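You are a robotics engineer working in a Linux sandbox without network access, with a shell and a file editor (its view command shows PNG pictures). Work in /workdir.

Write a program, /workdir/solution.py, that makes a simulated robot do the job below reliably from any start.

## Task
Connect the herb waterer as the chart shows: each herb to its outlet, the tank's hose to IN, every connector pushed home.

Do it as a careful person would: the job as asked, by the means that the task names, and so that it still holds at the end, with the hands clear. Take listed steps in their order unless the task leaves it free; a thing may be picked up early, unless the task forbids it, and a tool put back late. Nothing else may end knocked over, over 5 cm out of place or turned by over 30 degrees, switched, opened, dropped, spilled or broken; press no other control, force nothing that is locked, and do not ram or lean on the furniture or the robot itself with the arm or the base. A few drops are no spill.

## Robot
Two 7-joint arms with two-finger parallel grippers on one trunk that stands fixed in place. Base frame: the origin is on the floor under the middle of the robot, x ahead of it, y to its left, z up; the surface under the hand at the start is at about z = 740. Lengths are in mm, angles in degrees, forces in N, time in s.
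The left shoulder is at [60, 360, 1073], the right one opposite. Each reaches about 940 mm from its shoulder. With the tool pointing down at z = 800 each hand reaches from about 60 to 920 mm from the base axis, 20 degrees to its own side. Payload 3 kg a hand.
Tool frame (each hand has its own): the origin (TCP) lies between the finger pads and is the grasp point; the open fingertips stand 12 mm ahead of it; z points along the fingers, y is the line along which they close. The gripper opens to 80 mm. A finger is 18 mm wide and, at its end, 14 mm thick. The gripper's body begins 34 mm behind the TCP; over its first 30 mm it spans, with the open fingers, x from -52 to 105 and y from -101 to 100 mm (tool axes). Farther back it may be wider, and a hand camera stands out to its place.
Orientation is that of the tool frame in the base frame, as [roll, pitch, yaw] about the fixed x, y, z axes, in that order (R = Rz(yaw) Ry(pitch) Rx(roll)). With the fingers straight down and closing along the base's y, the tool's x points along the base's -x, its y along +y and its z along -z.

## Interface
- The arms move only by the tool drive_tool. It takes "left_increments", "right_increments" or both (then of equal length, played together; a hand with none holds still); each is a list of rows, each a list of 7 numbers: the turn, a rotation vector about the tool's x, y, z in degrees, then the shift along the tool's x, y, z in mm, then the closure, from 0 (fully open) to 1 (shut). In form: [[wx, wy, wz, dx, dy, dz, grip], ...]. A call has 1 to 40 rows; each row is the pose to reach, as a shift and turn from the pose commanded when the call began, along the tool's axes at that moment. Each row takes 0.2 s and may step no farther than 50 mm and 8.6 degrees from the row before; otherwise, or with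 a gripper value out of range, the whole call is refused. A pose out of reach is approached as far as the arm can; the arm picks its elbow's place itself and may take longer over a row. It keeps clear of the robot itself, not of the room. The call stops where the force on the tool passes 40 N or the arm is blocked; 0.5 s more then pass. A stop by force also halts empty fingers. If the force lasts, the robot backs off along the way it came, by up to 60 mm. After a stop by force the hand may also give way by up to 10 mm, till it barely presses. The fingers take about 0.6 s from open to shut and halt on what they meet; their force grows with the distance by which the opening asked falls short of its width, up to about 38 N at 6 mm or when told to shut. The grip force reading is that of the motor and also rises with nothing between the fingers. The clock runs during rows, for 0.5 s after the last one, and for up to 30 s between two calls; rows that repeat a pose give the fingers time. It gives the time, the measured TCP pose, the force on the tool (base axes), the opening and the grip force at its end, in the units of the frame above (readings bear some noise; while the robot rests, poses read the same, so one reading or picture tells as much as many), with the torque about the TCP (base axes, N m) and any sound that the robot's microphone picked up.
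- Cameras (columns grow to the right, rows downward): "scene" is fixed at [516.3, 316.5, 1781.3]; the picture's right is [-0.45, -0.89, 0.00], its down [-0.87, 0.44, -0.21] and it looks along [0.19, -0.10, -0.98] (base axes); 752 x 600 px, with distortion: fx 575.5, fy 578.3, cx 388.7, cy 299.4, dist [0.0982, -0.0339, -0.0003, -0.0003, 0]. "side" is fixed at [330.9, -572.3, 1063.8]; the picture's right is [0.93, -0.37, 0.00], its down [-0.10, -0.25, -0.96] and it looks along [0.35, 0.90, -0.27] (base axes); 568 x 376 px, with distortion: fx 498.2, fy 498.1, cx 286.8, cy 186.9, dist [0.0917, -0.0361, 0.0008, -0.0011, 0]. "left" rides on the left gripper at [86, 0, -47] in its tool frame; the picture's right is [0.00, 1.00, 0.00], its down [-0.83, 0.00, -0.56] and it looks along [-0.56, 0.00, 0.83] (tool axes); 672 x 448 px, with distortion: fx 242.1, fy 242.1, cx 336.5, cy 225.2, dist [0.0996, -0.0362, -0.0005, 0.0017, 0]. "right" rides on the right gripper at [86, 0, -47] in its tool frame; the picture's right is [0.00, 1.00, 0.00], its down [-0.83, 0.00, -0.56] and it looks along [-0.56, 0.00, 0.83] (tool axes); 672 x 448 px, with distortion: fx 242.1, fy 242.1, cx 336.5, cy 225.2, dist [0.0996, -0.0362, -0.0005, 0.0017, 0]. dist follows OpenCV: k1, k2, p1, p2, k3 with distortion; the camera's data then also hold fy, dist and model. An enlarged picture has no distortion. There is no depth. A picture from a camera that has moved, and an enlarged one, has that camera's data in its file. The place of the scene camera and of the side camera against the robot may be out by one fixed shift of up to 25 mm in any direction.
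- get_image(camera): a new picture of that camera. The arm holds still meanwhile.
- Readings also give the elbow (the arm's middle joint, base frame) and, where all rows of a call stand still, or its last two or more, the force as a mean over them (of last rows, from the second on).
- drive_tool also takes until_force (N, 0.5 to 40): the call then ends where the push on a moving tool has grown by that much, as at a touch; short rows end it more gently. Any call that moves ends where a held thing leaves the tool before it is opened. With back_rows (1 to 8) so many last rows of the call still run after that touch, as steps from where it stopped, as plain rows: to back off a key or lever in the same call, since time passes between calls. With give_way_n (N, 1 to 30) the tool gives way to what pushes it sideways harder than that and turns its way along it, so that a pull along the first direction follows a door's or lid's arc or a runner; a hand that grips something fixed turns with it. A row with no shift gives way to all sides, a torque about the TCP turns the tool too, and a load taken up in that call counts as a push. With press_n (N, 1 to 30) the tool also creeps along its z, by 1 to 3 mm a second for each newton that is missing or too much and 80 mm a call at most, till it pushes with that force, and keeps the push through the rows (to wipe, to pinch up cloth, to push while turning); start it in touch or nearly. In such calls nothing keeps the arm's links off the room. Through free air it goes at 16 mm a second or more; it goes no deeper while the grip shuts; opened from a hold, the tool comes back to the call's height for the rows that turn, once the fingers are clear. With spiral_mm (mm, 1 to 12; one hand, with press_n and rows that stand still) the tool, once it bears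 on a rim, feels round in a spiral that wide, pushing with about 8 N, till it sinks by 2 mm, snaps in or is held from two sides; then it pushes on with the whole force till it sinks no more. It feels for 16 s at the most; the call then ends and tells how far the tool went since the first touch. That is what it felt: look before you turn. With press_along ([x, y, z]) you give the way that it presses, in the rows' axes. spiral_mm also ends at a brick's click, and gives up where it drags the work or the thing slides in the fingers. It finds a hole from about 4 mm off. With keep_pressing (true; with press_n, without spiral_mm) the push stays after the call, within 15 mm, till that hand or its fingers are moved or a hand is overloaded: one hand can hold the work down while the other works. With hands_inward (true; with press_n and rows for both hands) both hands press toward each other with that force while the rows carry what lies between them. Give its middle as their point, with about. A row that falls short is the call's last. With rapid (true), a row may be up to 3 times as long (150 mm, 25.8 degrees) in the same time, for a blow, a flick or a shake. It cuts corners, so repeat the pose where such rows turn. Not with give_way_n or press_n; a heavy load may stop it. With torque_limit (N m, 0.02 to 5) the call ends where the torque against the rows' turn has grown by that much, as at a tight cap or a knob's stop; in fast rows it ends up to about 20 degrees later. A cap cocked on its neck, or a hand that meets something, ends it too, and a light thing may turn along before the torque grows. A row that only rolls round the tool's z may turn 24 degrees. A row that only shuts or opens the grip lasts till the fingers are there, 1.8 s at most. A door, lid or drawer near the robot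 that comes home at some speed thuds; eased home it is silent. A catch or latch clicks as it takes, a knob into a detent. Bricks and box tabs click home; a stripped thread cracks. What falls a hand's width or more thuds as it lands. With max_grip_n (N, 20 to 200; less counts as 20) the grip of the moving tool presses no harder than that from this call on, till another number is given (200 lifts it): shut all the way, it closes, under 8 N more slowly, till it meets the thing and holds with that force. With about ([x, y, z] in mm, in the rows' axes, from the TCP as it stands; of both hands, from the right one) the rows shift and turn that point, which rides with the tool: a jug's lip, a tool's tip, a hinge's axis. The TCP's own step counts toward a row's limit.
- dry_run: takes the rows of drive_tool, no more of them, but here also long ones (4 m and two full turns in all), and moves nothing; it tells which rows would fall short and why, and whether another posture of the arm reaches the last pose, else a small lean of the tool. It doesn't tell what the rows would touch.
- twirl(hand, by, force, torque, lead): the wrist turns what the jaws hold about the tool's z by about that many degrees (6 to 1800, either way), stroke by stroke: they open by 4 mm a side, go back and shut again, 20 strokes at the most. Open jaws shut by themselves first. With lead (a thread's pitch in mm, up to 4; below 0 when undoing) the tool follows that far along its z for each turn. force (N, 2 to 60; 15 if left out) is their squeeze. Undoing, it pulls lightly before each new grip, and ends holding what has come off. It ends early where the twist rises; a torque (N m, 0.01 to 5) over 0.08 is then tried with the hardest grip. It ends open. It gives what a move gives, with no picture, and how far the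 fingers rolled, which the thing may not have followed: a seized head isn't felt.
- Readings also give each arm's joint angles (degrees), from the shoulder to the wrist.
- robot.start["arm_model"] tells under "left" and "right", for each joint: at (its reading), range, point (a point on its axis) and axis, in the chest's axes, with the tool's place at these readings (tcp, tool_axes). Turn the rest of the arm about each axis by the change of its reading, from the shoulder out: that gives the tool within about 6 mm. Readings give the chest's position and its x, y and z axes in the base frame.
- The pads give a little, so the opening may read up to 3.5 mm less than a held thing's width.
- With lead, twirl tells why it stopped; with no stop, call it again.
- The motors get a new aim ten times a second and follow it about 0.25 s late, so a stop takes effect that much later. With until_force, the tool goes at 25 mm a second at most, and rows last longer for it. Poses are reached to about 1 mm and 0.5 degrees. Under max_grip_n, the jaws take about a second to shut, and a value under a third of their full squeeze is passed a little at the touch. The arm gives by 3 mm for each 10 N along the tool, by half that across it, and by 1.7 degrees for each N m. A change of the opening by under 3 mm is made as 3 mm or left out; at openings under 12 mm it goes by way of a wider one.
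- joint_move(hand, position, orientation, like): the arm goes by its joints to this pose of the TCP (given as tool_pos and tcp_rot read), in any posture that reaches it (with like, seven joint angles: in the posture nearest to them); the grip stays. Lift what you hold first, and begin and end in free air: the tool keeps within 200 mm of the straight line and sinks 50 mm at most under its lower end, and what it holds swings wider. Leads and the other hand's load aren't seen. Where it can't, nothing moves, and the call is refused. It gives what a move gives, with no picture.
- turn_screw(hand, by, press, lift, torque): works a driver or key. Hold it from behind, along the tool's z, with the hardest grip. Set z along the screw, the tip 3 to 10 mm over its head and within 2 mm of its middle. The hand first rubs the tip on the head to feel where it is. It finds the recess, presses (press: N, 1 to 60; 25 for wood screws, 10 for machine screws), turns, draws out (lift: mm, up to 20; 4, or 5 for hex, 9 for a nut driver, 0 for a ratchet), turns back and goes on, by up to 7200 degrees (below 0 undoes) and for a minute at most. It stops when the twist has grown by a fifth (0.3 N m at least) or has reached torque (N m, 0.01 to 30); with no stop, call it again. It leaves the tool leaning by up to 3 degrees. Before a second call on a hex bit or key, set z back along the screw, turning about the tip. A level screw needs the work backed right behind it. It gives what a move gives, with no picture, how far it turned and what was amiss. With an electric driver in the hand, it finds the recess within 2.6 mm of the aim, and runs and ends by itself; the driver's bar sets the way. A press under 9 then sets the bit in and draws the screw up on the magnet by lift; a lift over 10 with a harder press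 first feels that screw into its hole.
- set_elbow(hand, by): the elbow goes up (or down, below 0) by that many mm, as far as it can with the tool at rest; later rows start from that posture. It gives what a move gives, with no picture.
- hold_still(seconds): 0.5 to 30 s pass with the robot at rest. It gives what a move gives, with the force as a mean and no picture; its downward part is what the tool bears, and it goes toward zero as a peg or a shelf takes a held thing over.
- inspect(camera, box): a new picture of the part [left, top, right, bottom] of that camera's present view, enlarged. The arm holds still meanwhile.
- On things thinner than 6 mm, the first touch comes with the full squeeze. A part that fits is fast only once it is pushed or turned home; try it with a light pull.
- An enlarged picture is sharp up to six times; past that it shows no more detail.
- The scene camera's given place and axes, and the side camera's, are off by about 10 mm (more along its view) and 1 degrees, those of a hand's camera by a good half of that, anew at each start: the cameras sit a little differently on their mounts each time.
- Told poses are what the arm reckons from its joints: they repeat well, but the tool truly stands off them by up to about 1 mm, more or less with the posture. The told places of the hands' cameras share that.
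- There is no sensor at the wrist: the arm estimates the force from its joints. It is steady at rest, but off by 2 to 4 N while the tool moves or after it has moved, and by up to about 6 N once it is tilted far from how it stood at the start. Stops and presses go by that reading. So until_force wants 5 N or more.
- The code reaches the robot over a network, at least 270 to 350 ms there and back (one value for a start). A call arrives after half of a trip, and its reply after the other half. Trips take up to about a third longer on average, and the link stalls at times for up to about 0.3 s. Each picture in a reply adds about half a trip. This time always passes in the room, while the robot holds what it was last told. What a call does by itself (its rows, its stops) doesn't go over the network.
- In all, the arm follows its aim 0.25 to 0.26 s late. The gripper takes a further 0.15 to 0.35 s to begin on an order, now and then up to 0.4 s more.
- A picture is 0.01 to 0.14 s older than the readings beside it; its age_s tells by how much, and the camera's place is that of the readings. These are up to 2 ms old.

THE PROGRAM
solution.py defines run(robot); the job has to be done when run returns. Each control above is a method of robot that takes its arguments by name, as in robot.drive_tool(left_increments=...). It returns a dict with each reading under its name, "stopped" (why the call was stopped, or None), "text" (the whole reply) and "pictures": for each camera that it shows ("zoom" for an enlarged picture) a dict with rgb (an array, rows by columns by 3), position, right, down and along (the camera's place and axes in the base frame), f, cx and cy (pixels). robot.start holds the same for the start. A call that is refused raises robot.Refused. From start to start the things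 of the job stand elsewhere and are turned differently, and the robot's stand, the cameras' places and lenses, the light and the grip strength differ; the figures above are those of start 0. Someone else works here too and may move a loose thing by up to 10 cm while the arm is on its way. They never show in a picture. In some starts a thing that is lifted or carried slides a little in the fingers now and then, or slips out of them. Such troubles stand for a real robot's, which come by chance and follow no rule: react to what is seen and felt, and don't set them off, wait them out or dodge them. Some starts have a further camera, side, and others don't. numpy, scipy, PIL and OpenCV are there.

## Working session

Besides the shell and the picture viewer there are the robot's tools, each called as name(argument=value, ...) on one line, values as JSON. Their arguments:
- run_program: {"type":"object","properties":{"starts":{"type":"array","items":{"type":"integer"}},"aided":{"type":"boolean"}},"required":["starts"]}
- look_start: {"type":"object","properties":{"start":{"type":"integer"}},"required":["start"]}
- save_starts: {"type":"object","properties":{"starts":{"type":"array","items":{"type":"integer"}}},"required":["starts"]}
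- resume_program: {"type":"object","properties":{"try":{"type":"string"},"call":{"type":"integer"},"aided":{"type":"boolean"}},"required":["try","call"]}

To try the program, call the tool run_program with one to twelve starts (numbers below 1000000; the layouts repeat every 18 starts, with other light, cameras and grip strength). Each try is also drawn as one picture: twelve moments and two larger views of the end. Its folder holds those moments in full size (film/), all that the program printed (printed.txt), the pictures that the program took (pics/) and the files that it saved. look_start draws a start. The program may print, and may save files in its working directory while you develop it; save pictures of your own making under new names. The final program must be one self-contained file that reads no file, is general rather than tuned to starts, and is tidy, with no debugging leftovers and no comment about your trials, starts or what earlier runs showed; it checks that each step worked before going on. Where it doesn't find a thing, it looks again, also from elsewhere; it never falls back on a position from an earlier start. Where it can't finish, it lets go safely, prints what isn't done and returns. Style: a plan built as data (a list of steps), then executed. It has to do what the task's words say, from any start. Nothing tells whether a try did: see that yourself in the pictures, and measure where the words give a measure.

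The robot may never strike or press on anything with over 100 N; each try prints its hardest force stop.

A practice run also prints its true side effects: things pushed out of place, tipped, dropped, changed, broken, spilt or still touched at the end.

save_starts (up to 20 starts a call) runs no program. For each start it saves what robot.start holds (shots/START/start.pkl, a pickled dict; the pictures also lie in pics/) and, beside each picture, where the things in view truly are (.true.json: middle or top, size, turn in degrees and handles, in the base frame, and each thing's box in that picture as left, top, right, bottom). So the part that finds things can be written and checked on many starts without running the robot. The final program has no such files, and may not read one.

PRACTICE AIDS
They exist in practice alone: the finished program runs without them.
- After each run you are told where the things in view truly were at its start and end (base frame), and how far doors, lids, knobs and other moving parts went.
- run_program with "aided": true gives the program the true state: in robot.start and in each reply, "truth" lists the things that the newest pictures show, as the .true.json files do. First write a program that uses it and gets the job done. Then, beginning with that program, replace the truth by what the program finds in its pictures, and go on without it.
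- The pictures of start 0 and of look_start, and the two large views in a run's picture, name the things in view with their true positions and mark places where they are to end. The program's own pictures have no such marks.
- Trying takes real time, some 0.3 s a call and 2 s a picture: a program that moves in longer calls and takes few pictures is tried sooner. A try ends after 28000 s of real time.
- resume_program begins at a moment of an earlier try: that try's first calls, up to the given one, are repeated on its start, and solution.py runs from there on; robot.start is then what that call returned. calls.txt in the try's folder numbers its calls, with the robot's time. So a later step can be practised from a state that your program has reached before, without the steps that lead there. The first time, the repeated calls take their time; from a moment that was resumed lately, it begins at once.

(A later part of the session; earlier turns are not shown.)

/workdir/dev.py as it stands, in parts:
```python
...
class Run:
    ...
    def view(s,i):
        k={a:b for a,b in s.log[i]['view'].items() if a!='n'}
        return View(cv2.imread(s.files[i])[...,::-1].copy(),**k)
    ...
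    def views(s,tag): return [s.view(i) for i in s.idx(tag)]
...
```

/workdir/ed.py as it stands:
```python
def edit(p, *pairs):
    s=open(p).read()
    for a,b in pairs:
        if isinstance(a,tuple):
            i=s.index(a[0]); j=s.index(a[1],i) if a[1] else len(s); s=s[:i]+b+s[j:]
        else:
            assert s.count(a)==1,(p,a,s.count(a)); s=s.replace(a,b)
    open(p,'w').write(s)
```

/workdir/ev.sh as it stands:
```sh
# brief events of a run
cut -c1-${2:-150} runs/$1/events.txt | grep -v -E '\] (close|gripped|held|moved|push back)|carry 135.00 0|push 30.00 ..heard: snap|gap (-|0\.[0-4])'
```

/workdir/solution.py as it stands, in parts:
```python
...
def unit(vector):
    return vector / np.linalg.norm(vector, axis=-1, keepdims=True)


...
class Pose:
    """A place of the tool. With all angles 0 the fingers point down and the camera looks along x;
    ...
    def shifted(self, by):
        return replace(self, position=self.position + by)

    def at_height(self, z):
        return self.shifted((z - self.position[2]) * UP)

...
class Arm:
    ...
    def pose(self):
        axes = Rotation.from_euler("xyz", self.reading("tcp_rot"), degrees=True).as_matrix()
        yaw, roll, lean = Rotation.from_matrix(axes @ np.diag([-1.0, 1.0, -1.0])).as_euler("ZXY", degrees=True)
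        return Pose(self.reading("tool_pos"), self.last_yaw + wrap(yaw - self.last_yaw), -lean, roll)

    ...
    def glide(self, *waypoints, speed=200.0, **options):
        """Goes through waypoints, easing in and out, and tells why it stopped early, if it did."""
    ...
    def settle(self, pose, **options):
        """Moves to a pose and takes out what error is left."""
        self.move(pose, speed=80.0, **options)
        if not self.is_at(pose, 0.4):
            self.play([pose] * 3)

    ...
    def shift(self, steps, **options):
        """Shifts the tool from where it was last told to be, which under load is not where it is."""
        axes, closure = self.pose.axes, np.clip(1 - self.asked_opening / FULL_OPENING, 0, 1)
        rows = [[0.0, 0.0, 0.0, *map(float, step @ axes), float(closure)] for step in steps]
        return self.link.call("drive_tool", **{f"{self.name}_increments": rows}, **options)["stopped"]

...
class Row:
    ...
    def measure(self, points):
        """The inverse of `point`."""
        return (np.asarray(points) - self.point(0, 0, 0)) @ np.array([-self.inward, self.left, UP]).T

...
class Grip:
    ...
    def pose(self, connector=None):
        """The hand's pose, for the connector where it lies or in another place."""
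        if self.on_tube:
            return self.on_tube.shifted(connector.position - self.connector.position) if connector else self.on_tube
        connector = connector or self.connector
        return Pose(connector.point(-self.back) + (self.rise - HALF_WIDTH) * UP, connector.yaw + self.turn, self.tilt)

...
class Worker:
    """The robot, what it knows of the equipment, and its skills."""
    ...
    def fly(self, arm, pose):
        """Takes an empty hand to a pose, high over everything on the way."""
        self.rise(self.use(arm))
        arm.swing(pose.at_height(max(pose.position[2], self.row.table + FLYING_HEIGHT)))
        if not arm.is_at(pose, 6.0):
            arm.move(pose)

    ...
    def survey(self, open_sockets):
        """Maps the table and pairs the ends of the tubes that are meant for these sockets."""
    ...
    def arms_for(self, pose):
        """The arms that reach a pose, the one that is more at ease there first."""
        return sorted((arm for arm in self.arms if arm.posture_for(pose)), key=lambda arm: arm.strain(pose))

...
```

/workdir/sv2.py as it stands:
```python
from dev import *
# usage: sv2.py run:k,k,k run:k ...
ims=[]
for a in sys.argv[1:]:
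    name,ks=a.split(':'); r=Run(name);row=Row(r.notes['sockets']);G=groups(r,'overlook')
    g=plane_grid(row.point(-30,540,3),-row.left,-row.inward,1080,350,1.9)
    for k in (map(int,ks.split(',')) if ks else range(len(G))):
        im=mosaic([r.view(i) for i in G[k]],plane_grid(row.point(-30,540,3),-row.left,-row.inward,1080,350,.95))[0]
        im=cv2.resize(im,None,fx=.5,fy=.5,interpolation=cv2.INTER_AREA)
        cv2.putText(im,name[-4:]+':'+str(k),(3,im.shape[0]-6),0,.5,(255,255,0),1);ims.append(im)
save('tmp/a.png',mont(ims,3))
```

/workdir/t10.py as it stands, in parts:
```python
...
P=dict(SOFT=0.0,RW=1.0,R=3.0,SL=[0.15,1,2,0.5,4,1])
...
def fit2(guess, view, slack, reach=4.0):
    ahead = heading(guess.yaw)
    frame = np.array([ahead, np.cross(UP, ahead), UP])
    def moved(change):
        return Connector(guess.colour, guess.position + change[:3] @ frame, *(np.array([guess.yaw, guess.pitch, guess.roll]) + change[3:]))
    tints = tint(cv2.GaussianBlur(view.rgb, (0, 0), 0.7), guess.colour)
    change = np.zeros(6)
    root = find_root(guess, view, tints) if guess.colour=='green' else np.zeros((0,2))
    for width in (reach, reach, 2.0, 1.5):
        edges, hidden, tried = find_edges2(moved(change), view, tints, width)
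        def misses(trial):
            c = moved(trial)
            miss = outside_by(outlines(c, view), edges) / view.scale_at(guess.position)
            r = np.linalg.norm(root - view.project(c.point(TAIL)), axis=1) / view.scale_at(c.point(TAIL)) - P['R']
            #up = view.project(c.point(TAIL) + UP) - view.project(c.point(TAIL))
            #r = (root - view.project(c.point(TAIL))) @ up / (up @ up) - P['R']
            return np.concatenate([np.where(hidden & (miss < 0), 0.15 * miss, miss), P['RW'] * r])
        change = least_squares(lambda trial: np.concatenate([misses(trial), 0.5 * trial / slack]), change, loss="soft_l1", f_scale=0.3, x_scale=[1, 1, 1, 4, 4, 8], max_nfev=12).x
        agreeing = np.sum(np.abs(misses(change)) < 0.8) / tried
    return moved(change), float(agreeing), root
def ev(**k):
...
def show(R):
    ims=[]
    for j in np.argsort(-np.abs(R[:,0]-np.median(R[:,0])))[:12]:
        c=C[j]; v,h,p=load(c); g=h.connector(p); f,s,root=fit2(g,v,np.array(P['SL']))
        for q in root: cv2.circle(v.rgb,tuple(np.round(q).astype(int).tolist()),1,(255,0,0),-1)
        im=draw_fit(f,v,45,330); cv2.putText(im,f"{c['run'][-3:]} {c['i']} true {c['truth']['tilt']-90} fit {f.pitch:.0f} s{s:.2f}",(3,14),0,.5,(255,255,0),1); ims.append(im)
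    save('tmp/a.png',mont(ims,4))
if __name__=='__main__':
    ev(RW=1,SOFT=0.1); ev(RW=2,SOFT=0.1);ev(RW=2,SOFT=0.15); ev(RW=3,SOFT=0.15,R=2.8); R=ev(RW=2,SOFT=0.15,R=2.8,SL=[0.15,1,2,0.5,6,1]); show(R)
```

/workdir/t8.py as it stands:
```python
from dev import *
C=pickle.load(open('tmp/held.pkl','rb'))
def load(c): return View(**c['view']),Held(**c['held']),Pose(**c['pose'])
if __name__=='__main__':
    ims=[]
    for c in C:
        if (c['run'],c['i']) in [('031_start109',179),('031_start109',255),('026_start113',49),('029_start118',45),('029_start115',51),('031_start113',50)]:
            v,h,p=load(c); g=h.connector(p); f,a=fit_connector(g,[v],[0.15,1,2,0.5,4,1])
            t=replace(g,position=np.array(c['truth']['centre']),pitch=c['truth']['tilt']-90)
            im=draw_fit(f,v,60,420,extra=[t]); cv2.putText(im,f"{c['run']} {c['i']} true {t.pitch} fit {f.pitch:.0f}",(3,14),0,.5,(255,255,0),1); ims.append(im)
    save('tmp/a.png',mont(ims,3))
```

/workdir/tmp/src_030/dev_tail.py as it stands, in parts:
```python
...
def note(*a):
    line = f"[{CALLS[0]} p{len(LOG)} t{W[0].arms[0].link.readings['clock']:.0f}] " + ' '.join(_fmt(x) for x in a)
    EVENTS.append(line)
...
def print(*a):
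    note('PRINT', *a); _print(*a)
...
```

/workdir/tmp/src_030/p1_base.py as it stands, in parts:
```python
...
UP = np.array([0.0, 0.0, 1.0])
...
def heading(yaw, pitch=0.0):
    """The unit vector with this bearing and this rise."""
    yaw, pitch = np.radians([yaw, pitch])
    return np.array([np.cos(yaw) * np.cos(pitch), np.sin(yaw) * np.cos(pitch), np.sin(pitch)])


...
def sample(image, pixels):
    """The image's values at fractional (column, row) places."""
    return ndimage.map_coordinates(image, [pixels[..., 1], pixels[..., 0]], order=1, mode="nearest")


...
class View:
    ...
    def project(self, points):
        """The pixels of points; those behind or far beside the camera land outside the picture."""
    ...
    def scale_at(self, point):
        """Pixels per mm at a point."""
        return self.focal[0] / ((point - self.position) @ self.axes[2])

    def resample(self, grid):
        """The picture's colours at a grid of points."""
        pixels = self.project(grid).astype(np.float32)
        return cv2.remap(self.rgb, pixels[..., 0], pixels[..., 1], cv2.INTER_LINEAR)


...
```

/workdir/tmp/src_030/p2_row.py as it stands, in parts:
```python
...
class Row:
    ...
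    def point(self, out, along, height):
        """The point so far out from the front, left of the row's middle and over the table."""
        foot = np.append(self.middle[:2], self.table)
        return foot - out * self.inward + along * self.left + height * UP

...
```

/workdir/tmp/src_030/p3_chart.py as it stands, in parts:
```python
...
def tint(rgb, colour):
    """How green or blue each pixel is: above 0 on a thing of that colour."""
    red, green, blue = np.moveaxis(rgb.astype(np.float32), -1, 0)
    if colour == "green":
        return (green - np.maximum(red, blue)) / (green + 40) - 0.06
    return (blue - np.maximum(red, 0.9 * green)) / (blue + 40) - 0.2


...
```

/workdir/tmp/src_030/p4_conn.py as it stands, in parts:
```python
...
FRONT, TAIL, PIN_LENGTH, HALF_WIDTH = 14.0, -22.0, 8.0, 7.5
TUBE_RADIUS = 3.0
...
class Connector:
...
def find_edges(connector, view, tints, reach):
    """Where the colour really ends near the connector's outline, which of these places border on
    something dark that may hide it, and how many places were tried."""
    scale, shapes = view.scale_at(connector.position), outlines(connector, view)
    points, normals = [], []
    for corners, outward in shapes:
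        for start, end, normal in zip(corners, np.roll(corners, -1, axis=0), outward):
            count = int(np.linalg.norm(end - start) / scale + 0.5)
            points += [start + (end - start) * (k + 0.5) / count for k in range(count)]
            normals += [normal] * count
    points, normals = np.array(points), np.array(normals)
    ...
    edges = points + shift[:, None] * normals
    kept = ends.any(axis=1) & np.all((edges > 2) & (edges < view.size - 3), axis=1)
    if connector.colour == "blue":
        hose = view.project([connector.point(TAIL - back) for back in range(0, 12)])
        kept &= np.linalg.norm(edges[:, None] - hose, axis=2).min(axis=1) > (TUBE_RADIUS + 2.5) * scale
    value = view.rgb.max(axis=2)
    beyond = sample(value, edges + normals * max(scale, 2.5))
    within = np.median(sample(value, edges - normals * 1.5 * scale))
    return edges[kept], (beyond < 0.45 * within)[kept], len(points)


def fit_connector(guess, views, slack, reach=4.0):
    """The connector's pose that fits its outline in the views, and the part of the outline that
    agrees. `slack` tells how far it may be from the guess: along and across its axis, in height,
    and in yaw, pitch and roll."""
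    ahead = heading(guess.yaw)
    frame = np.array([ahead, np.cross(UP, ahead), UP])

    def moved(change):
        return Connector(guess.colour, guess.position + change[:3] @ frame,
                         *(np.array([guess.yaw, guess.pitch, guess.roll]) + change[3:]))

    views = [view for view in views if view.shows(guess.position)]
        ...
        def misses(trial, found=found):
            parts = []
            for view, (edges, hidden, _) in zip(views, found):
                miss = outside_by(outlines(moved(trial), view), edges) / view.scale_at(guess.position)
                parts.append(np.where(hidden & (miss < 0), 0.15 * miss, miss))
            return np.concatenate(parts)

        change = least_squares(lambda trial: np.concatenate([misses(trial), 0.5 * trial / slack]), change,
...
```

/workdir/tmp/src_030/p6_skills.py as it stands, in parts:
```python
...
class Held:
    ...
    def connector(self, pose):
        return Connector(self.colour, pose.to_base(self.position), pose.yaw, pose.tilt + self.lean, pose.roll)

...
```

View /workdir/tmp/a.png

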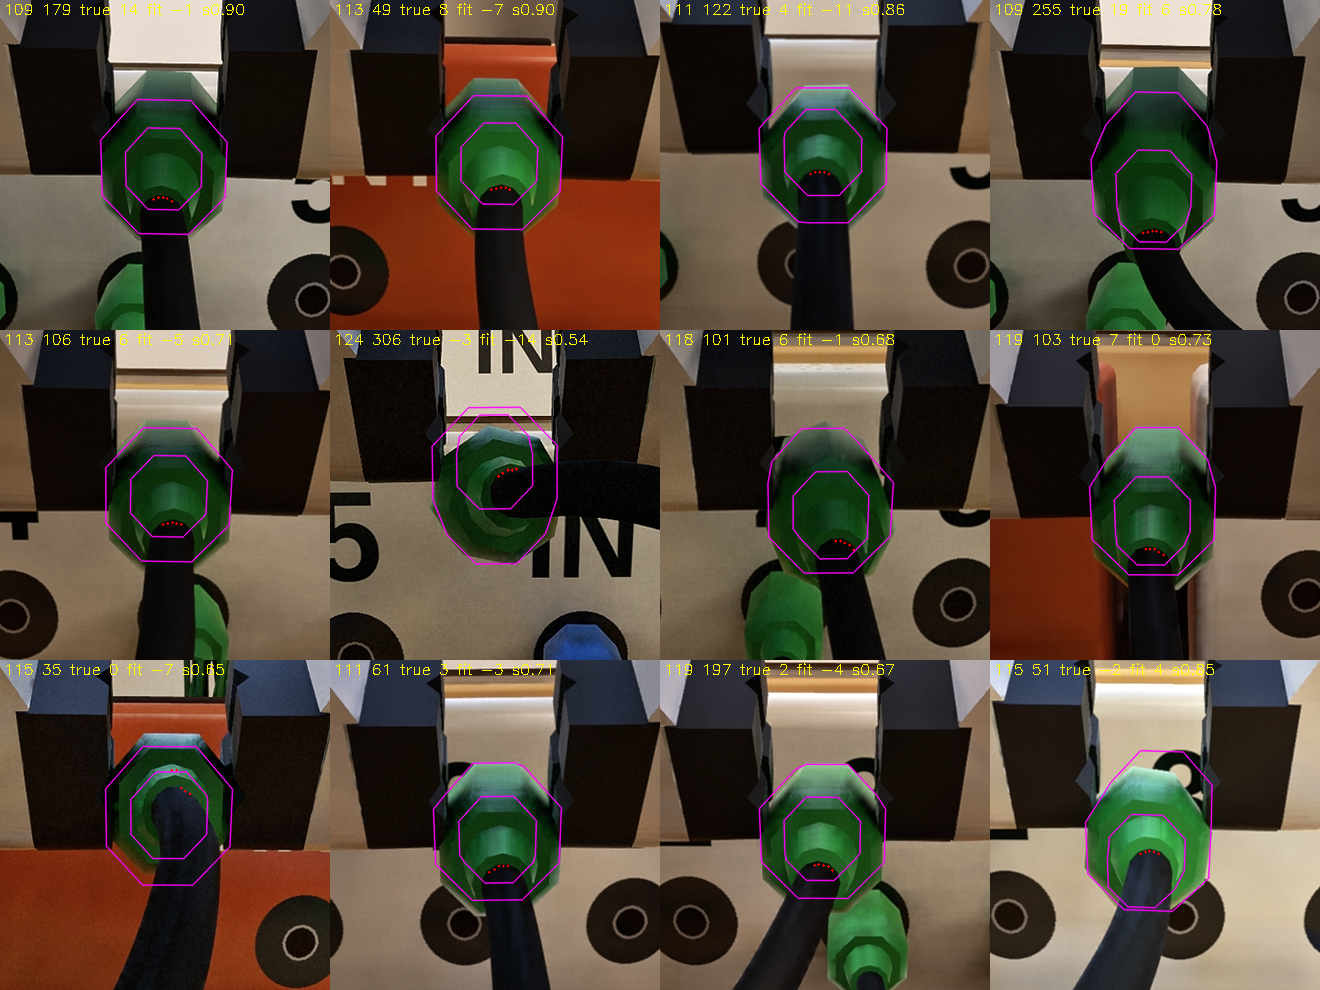

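```bash
cd /workdir; python - <<'E'
from ed import edit
edit('t10.py',("            #up = view","            up = view"),("            #r = (root - view","            r = (root - view"),
("    for width in (reach, reach, 2.0, 1.5):","""    if len(root):
        up = view.project(guess.point(TAIL) + UP) - view.project(guess.point(TAIL))
        drop = P['R'] - np.median((root - view.project(guess.point(TAIL))) @ up / (up @ up))
        change[4] = P['I'] * np.degrees(drop / 15); change[2] = P['I'] * 7 * drop / 15
    for width in (reach, reach, 2.0, 1.5):"""),
("P=dict(","P=dict(I=0,"),
(("    ev(RW=1,SOFT=0.1)",None),"    ev(RW=1,SOFT=0.1,R=2.7); ev(RW=2,SOFT=0.1);ev(RW=2,SOFT=0.15); ev(RW=1,SOFT=0.15,I=1);ev(RW=2,SOFT=0.15,I=1); R=ev(RW=2,SOFT=0.15,SL=[0.15,1,2,0.5,8,1]); show(R)\n"))
E
python t10.py
```

```text
{'RW': 1, 'SOFT': 0.1, 'R': 2.7}
    pitch [-3.15, -2.45, -2.09, -1.31, 0.0, 1.62, 3.33, 5.89] 1.33
    tip [-3.23, -2.59, -1.79, -1.16, 0.0, 1.17, 1.81, 3.63] 0.95
    score [0.51, 0.56, 0.6, 0.69, 0.82, 0.89, 0.92, 0.95] 0.08
{'RW': 2, 'SOFT': 0.1}
    pitch [-3.31, -2.54, -1.56, 0.12, 1.31, 2.27, 3.32, 6.16] 1.12
    tip [-3.33, -2.65, -2.48, -1.2, 0.35, 1.36, 1.85, 3.71] 1.02
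    score [0.51, 0.55, 0.58, 0.66, 0.75, 0.87, 0.91, 0.95] 0.09
{'RW': 2, 'SOFT': 0.15}
    pitch [-3.98, -2.53, -2.25, 0.23, 1.37, 2.37, 3.36, 6.38] 1.17
    tip [-3.86, -2.67, -2.4, -1.02, 0.4, 1.53, 2.07, 3.87] 1.04
    score [0.51, 0.54, 0.57, 0.66, 0.75, 0.87, 0.92, 0.95] 0.09
{'RW': 1, 'SOFT': 0.15, 'I': 1}
    pitch [-3.3, -2.45, -2.1, -1.12, 0.21, 2.02, 3.38, 6.91] 1.4
    tip [-3.37, -2.59, -1.77, -0.99, 0.1, 1.31, 1.92, 3.98] 0.99
    score [0.49, 0.57, 0.59, 0.69, 0.82, 0.89, 0.92, 0.95] 0.08
{'RW': 2, 'SOFT': 0.15, 'I': 1}
    pitch [-3.5, -2.5, -1.17, 0.32, 1.39, 2.48, 3.89, 6.26] 1.16
    tip [-3.48, -2.61, -2.25, -1.0, 0.43, 1.54, 2.16, 4.31] 1.06
    score [0.53, 0.56, 0.58, 0.66, 0.76, 0.87, 0.92, 0.95] 0.09
{'RW': 2, 'SOFT': 0.15, 'SL': [0.15, 1, 2, 0.5, 8, 1]}
    pitch [-3.64, -2.48, -1.49, 0.29, 1.39, 2.51, 3.83, 6.38] 1.19
    tip [-3.56, -2.58, -2.19, -1.05, 0.43, 1.54, 2.15, 4.4] 1.06
    score [0.54, 0.56, 0.57, 0.65, 0.75, 0.87, 0.92, 0.95] 0.09
```

View /workdir/tmp/a.png

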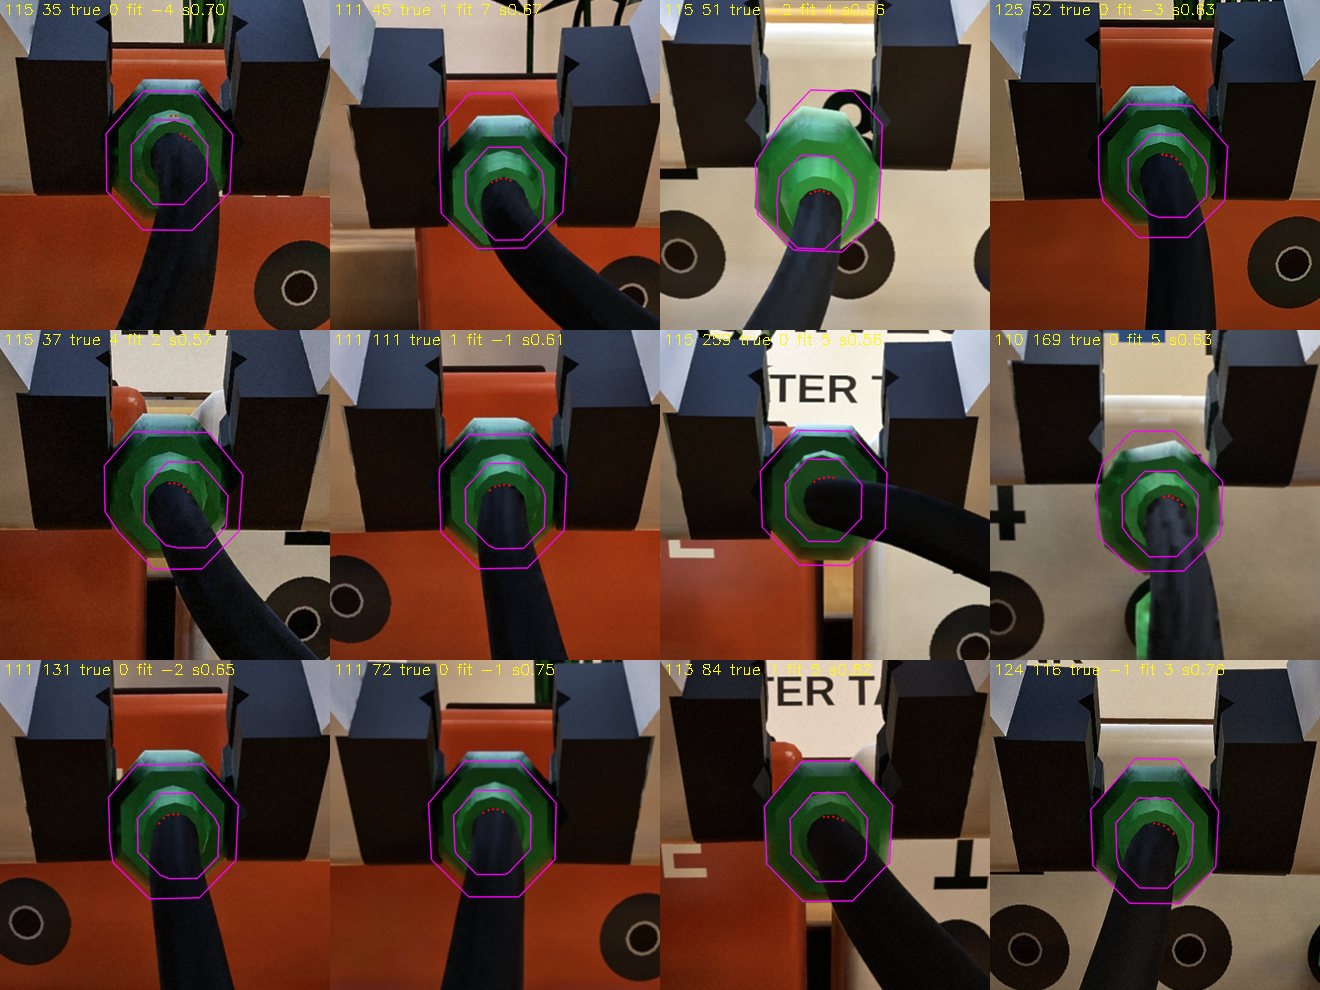

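```bash
cd /workdir; cat > /tmp/e1.py <<'E'
from ed import edit
edit('src/p4_conn.py',
('''    """Where the colour really ends near the connector's outline, which of these places border on
    something dark that may hide it, and how many places were tried."""''',
'''    """Where the colour really ends near the connector's outline, at which of these places something
    dark or a glare may hide the rest of it, and how many places were tried."""'''),
('''    return edges[kept], (beyond < 0.45 * within)[kept], len(points)
''','''    across = normals * max(0.6 * scale, 2.5)
    fades = sample(tints, edges - across) - sample(tints, edges + across) < 0.1
    return edges[kept], ((beyond < 0.45 * within) | fades)[kept], len(points)


def root_of_tube(connector, view):
    """The pixel where the top of its black tube leaves a green connector that is seen from behind, or None."""
    heights, asides = np.arange(8.0, -9.0, -0.1), np.linspace(-1, 1, 5)
    points = connector.point(TAIL) + heights[:, None, None] * UP + asides[:, None] * heading(connector.yaw + 90)
    green = tint(view.resample(points).mean(axis=1), "green") > 0.02
    ends = np.flatnonzero((np.cumsum(green) > 15) & ~green)
    return view.project(points[ends[0]].mean(axis=0)) if connector.colour == "green" and len(ends) else None
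'''),
('''def fit_connector(guess, views, slack, reach=4.0):
    """The connector's pose that fits its outline in the views, and the part of the outline that
    agrees. `slack` tells how far it may be from the guess: along and across its axis, in height,
    and in yaw, pitch and roll."""''',
'''def fit_connector(guess, views, slack, reach=4.0, root=None):
    """The connector's pose that fits its outline in the views, and its tube's root in the first, and
    the part of the outline that agrees. `slack` tells how far it may be from the guess: along and
    across its axis, in height, and in yaw, pitch and roll."""'''),
('''            return np.concatenate(parts)
''','''            if root is not None:
                top = moved(trial).point(TAIL) + 0.9 * TUBE_RADIUS * UP
                parts.append(5.0 * (views[0].project(top) - root)[1:] / views[0].scale_at(top))
            return np.concatenate(parts)
'''))
E
PYTHONPATH=. python /tmp/e1.py; cat > t10.py <<'E'
from t8 import *
R=[]
for c in C:
    v,h,p=load(c); g=h.connector(p); f,s=fit_connector(g,[v],[0.15,1,2,0.5,5,1],root=root_of_tube(g,v))
    t=c['truth']; tip=t['centre'][2]+22*np.sin(np.radians(t['tilt']-90))
    R.append((f.pitch-(t['tilt']-90),f.point(22)[2]-tip,s))
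R=np.array(R)
for j,n in enumerate(['pitch','tip','score']): print('   ',n,np.round(np.percentile(R[:,j],[0,1,2,10,50,90,98,100]),2).tolist(),round(R[:,j].std(),2))
E
python t10.py; sh ev.sh 031_start113 170 | head -60; python tj.py 031_start109 628-636; python sv2.py 031_start113:5,6,7,8,9,10
```

```text
    pitch [-2.87, -2.39, -2.16, -1.25, 0.24, 2.41, 3.41, 6.34] 1.52
    tip [-2.71, -2.56, -2.44, -1.17, 0.03, 1.28, 1.88, 3.76] 1.03
    score [0.44, 0.52, 0.53, 0.6, 0.78, 0.85, 0.87, 0.89] 0.1
[55 p31 t79] ORDER 308 [((4, 10), 68), ((8,), 42), ((1, 7), 70), ((0, 5), 204), ((2, 3), 226), ((6, 9), 166)]
[55 p31 t79] MOVE pot 5 to outlet 2 10 [  78.1 -245.3    7.5] 283 43 [23, 23, 37, 43, 48] 11 280.00
[55 p31 t79] rake [  63.5 -241.4   19.5] right
[68 p36 t106] ORDER 315 [((4, 10), 92), ((8,), 41), ((1, 7), 69), ((0, 5), 205), ((6, 9), 224), ((2, 3), 168)]
[68 p36 t106] MOVE pot 5 to outlet 2 10 [ 137.2 -243.7    7.5] 264 38 [43, 43, 38, 38, 75] 11 278.00
[68 p36 t106] relay 10 left 15.70 9.00 0.00 True [ 132.  -196.4   14.4] [ 145.  -180.     7.5] 264.24
[85 p41 t141] ORDER 271 [((4, 10), 70), ((8,), 42), ((1, 7), 91), ((0, 5), 207), ((2, 3), 226), ((6, 9), 169)]
[85 p41 t141] MOVE pot 5 to outlet 2 10 [  78.1 -181.9    7.5] 267 49 [64, 64, 78, 49, 49] 11 280.00
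[85 p41 t141] rake [  62.4 -177.9   19.5] right
[98 p46 t168] ORDER 239 [((4, 10), 169), ((8,), 41), ((1, 7), 90), ((0, 5), 207), ((6, 9), 224), ((2, 3), 82)]
[98 p46 t168] MOVE pot 5 to outlet 2 10 [ 153.7 -331.8    7.5] 280 80 [18, 70, 75, 80, 18] 11 279.00
[127 p57 t219] MOVE pot 5 to outlet 2 4 [172.2 163.3   7.6] 91 63 [63, 30, 65, 84, 30] 10 279.00
[157 p68 t276] ORDER 218 [((8,), 42), ((1, 7), 92), ((0, 5), 210), ((6, 9), 227), ((2, 3), 83)]
[157 p68 t276] MOVE the tank's hose t 8 [ 37.3 -49.    7.5] 87 None [87, 42, 42, 90] 9 280.00
[157 p68 t276] rake [ 28.1 -80.9  15.8] left
[169 p73 t299] ORDER 196 [((8,), 101), ((1, 7), 91), ((0, 5), 211), ((6, 9), 227), ((2, 3), 95)]
[169 p73 t299] MOVE the tank's hose t 8 [119.5 -51.6   7.5] 94 None [90, 50, 90, 50] 9 281.00
[199 p84 t353] ORDER 199 [((1, 7), 90), ((0, 5), 209), ((6, 9), 225), ((2, 3), 91)]
[199 p84 t353] MOVE pot 2 to outlet 5 7 [ 158.9 -180.8    7.5] 264 54 [90, 54, 90, 54] 8 279.00
[199 p84 t353] PRINT pot 2 to outlet 5 (from the left): there is no room to take the connector
[207 p89 t364] ORDER 202 [((1, 7), 90), ((0, 5), 209), ((6, 9), 225), ((2, 3), 91)]
[207 p89 t364] MOVE pot 2 to outlet 5 7 [ 158.6 -181.4    7.5] 264 62 [90, 90, 62, 62] 8 279.00
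[207 p89 t364] PRINT pot 2 to outlet 5 (from the left): there is no room to take the connector
[215 p94 t374] ORDER 202 [((1, 7), 93), ((0, 5), 209), ((6, 9), 225), ((2, 3), 91)]
[215 p94 t374] MOVE pot 2 to outlet 5 7 [ 158.6 -181.4    7.5] 264 62 [90, 90, 62, 62] 8 279.00
[215 p94 t374] PRINT pot 2 to outlet 5 (from the left): there is no room to take the connector
[223 p99 t384] ORDER 202 [((1, 7), 90), ((0, 5), 209), ((6, 9), 225), ((2, 3), 91)]
[223 p99 t384] MOVE pot 2 to outlet 5 7 [ 158.6 -181.4    7.5] 264 62 [90, 90, 62, 62] 8 279.00
[223 p99 t384] PRINT pot 2 to outlet 5 (from the left): there is no room to take the connector
[231 p104 t394] ORDER 137 [((0, 5), 209), ((2, 3), 225), ((6, 9), 93)]
[231 p104 t394] MOVE pot 1 to outlet 3 0 [221.1 333.4   7.5] 91 90 [90, 62, 90, 62] 8 279.00
[265 p115 t461] MOVE pot 1 to outlet 3 5 [ 183.6 -131.7    7.6] 271 37 [37, 82, 37, 42] 7 280.00
[294 p126 t514] ORDER 210 [((1, 7), 91), ((6, 9), 229), ((2, 3), 93)]
[294 p126 t514] MOVE pot 2 to outlet 5 7 [ 160.1 -181.3    7.5] 264 49 [90, 49, 49] 6 280.00
[294 p126 t514] PRINT pot 2 to outlet 5 (from the left): there is no room to take the connector
[302 p131 t524] ORDER 212 [((1, 7), 91), ((6, 9), 229), ((2, 3), 93)]
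[302 p131 t524] MOVE pot 2 to outlet 5 7 [ 159.7 -181.4    7.5] 264 59 [90, 59, 59] 6 280.00
[302 p131 t524] PRINT pot 2 to outlet 5 (from the left): there is no room to take the connector
[310 p136 t534] ORDER 320 [((2, 3), 229), ((6, 9), 91)]
[310 p136 t534] MOVE pot 3 to outlet 1 2 [237.5 254.3   7.5] 91 90 [90, 63, 63] 6 280.00
[332 p142 t582] gap 0.51 [ 0.8 -1.3  0. ]
[338 p147 t588] MOVE pot 3 to outlet 1 3 [ 214.4 -322.6    7.5] 279 85 [85, 63, 63] 5 280.00
[367 p158 t643] ORDER 288 [((1, 7), 91), ((6, 9), 90)]
[367 p158 t643] MOVE pot 2 to outlet 5 7 [ 140.  -176.5    7.5] 267 62 [62, 62] 4 279.00
[367 p158 t643] rake [ 124.3 -172.5   19.5] right
[379 p163 t664] ORDER 243 [((6, 9), 96), ((1, 7), 93)]
[379 p163 t664] MOVE pot 4 to outlet 4 9 [ 190.6 -173.1    7.5] 248 7 [7, 7] 4 279.00
[379 p163 t664] PRINT pot 4 to outlet 4 (from the left): there is no room to take the connector
[387 p168 t674] ORDER 231 [((6, 9), 95), ((1, 7), 92)]
[387 p168 t674] MOVE pot 4 to outlet 4 9 [ 190.1 -173.1    7.5] 248 15 [15, 15] 4 279.00
[387 p168 t674] PRINT pot 4 to outlet 4 (from the left): there is no room to take the connector
[395 p173 t682] ORDER 281 [((1, 7), 92), ((6, 9), 92)]
[395 p173 t682] MOVE pot 2 to outlet 5 7 [ 172.5 -169.5    7.5] 250 24 [24, 24] 4 279.00
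[395 p173 t682] PRINT pot 2 to outlet 5 (from the left): there is no room to take the connector
[403 p178 t691] ORDER 281 [((1, 7), 92), ((6, 9), 92)]
[403 p178 t691] MOVE pot 2 to outlet 5 7 [ 172.5 -169.5    7.5] 250 31 [31, 31] 4 279.00
[403 p178 t691] PRINT pot 2 to outlet 5 (from the left): there is no room to take the connector
[411 p183 t700] ORDER 315 [((6, 9), 92)]
[411 p183 t700] MOVE pot 4 to outlet 4 9 [ 172.5 -169.6    7.5] 250 40 [40, 40] 4 279.00
[411 p183 t700] PRINT pot 4 to outlet 4 (from the left): there is no room to take the connector
629 1116.0 swing<park         l  350  430 1080 |  180    0  180 |    1    2   -2 | o 22.0 | J  -14  -48    1  159    0   69  -14 
630 1119.0 swing<fly          r  589  -48  910 | -180   22  180 |   -1   -1    1 | o 22.0 | J   39   19   -9  126  -27   19   56 
631 1120.9 move<fly           r  588  -48  800 | -180   22  180 |   -1   -0   -0 | o 0.0 | J   44   34  -15  123  -32    7   64 
632 1124.0 rake<make_ready    r  588  -48  759 | -180   22  180 |    0    0    3 | o 0.0 | J   45   40  -17  120  -32    3   66 STOP stopped in row 10 (right hand): the force on 
633 1126.6 rake<make_ready    r  532  -49  760 |  180   22  179 |   12   -1    4 | o 0.0 | J   58   38  -26  130  -32   -3   72 
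634 1128.8 move<rake          r  533  -50  806 | -180   22  179 |    9   -2   -2 | o 0.0 | J   56   30  -24  132  -32    3   69 
635 1130.2 move<rake          r  534  -49  810 |  180   22  179 |    8   -3   -3 | o 0.0 | J   56   29  -24  132  -32    3   69 
636 1132.0 rise<fly           r  531  -46  912 |  180   22  179 |    0   -0    0 | o 0.0 | J   54   13  -20  135  -29   16   62 
```

View /workdir/tmp/a.png

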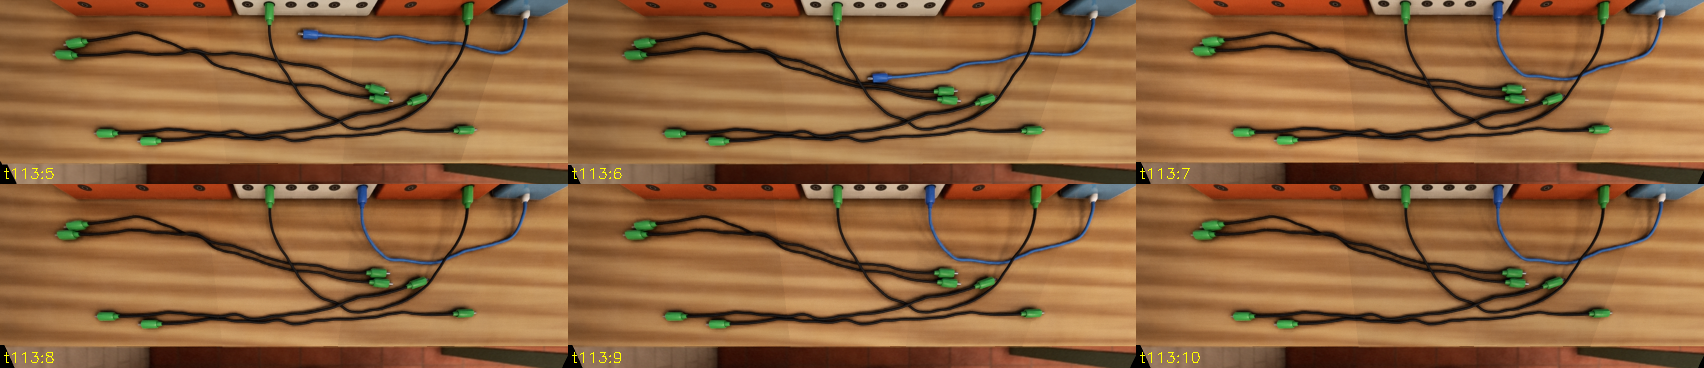

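```bash
cd /workdir; python tj.py 031_start113 188-199; cat > ex.py <<'E'
RESUME=('031_start113',191)
def pair(w):
    S=w.survey([0,5,1,7,2,3,9,6])
    c=sorted(S.connectors,key=lambda c:np.linalg.norm(w.row.measure(c.position)[:2]-[165,-181]))
    note('pair',[(w.row.measure(x.position),round(x.yaw)) for x in c[:3]])
    return S,c
def EXPERIMENT(robot):
    w=Worker(robot); row=w.row
    S,c=pair(w)
    a,b=sorted(c[:2],key=lambda c:row.measure(c.position)[0])
    away=unit((a.position-b.position)-((a.position-b.position)@a.axis)*a.axis)
    # A: slide the inner one forward
    start=Pose(a.position+4*away,row.yaw,0.0).at_height(row.table+27)
    arm=w.arms_for(start)[0]; arm.asked_opening=0.0
    w.fly(arm,start.shifted(30*UP)); arm.settle(start.shifted(6*UP))
    note('down',arm.glide(start.shifted(-5*UP),speed=15.0,until_force=7.0),arm)
    way=45*a.axis+15*away
    note('slide',arm.shift(np.linspace(0,1,8)[1:,None]*way*[1,1,0],press_n=7.0),arm)
    arm.glide(arm.pose.shifted(40*UP))
    S,c=pair(w)
    # B: shove the left end of the outer one backward
    c=sorted(S.connectors,key=lambda c:np.linalg.norm(w.row.measure(c.position)[:2]-[80,400]))
    note('left',[(w.row.measure(x.position),round(x.yaw)) for x in c[:2]])
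    b,a=sorted(c[:2],key=lambda c:row.measure(c.position)[0])
    away=unit((a.position-b.position)-((a.position-b.position)@a.axis)*a.axis)
    start=Pose(a.point(22+14+5)+1*away,row.yaw,10.0).at_height(row.table+16.5)
    arm=w.arms_for(start)[0]; arm.asked_opening=0.0
    w.fly(arm,start.shifted(30*UP)); arm.glide(start,speed=30.0,until_force=10.0)
    arm.glide(arm.pose.shifted(-50*a.axis+25*away),speed=40.0)
    note('shoved',arm)
    arm.glide(arm.pose.shifted(40*UP))
    S,c=pair(w)
E
cat src/p*.py src/dev_tail.py exh.py ex.py > solution.py
```

```text
188 337.8 settle<plug        r  647  -50  793 |  180   27  180 |    0   -0    0 | o 13.9 | J   69   51  -36  111   54    8   -3 
189 344.3 shift<push         r  660  -50  792 | -180   27 -180 |   -3    0   -1 | o 13.9 | J   68   53  -37  108   52   11   -2 STOP stopped in row 28 (right hand): the force on  heard: snap stopped 
190 346.1 set_opening<releas r  661  -50  793 | -180   27  180 |    1   -0    0 | o 22.0 | J   68   53  -36  108   53   10   -2 
191 348.0 release<plug       r  656  -51  818 | -180   27  180 |    1   -0   -1 | o 22.0 | J   71   50  -39  110   51   12   -1 
192 350.1 gap_at<seat        r  621  -50  875 | -180   10 -180 |    0   -0    0 | o 22.0 | J   77   41  -49  112   41   38    5 
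194 353.3 swing<fly          r  504   77 1169 |  180   -8  180 |    1   -0   -1 | o 22.0 | J   36   16    8   82    3   88   44 
```

resume_program(try="031_start113", call=191, aided=true)

```text
start 113: the program ran to its end; ended at 404 s after 34 calls; force stops 0; side effects: none; picture: runs/032_start113/film.png
truly, at the start (base frame, mm): black tube middle [453.0, 43.0, 743.0]; green connector middle [442.0, 340.0, 748.0], turned 172.0 degrees; green connector middle [463.0, -253.0, 748.0], turned 179.0 degrees; black tube middle [475.0, 126.0, 743.0]; green connector middle [457.0, 421.0, 748.0], turned 162.0 degrees; green connector middle [540.0, -160.0, 748.0], turned -68.0 degrees; black tube middle [514.0, 49.0, 743.0]; green connector middle [503.0, 346.0, 748.0], turned 155.0 degrees; green connector middle [525.0, -247.0, 748.0], turned 175.0 degrees; black tube middle [595.0, 134.0, 743.0]; green connector middle [616.0, 427.0, 748.0], turned 0.0 degrees; green connector middle [602.0, -159.0, 748.0], turned -173.0 degrees; black tube middle [609.0, 200.0, 745.0]; green connector middle [605.0, 497.0, 748.0], turned -1.0 degrees; green connector middle [602.0, -96.0, 748.0], turned 177.0 degrees; blue hose middle [633.0, -189.0, 745.0]
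truly, at the end (base frame, mm): black tube middle [452.0, 43.0, 743.0]; green connector middle [442.0, 340.0, 748.0], turned -178.0 degrees; green connector middle [463.0, -254.0, 748.0], turned -177.0 degrees; black tube middle [470.0, 125.0, 744.0]; green connector middle [457.0, 421.0, 748.0], turned -179.0 degrees; green connector middle [520.0, -165.0, 748.0], turned -160.0 degrees; black tube middle [537.0, -64.0, 756.0]; green connector middle [667.0, 112.0, 780.0], turned 19.0 degrees; green connector middle [667.0, -235.0, 780.0], turned 150.0 degrees; black tube middle [587.0, 188.0, 743.0]; green connector middle [630.0, 471.0, 748.0], turned -169.0 degrees; green connector middle [519.0, -99.0, 748.0], turned 173.0 degrees; black tube middle [591.0, 144.0, 744.0]; green connector middle [597.0, 434.0, 748.0], turned -163.0 degrees; green connector middle [547.0, -148.0, 748.0], turned 174.0 degrees; blue hose middle [592.0, -205.0, 753.0]
```

```bash
cd /workdir; cat runs/032_start113/events.txt | cut -c1-250; cat runs/032_start113/printed.txt | tail -5; python sv2.py 032_start113:
```

```text
[198 p5 t353] pair [(array([ 158.8, -180.9,    7.5]), 264), (array([ 140.1, -175.4,    7.5]), 268), (array([ 158.7, -250.3,    7.5]), 288)]
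[203 p5 t368] down stopped in row 5 (right hand): the force on the tool changed by as much as was asked; the commanded pose now lies on the row's line, as far along as the tool got right [ 136.1 -176.    28.3] [-0.1  0.2 -0.2] F[ 1.4  0.4 -1.4] o0.0
[204 p5 t370] slide None right [ 123.2 -219.7   27.8] [-0.1  0.2  0.3] F[-1.7  4.3  7. ] o0.0
[212 p10 t376] pair [(array([ 157.9, -181.7,    7.6]), 264), (array([ 127.8, -203.3,    7.5]), 263), (array([ 157.8, -251.1,    7.5]), 288)]
[212 p10 t376] left [(array([ 65.1, 387. ,   7.5]), 87), (array([ 47.8, 392.5,   7.5]), 97)]
[217 p10 t395] shoved left [ 92.1 378.9  16.6] [-0.   9.9  0.3] F[1.  0.9 1.3] o0.0
[225 p15 t401] pair [(array([ 162.2, -185. ,    7.6]), 262), (array([ 133.9, -234.2,    7.6]), 262), (array([ 160.8, -251.5,    7.6]), 288)]
```

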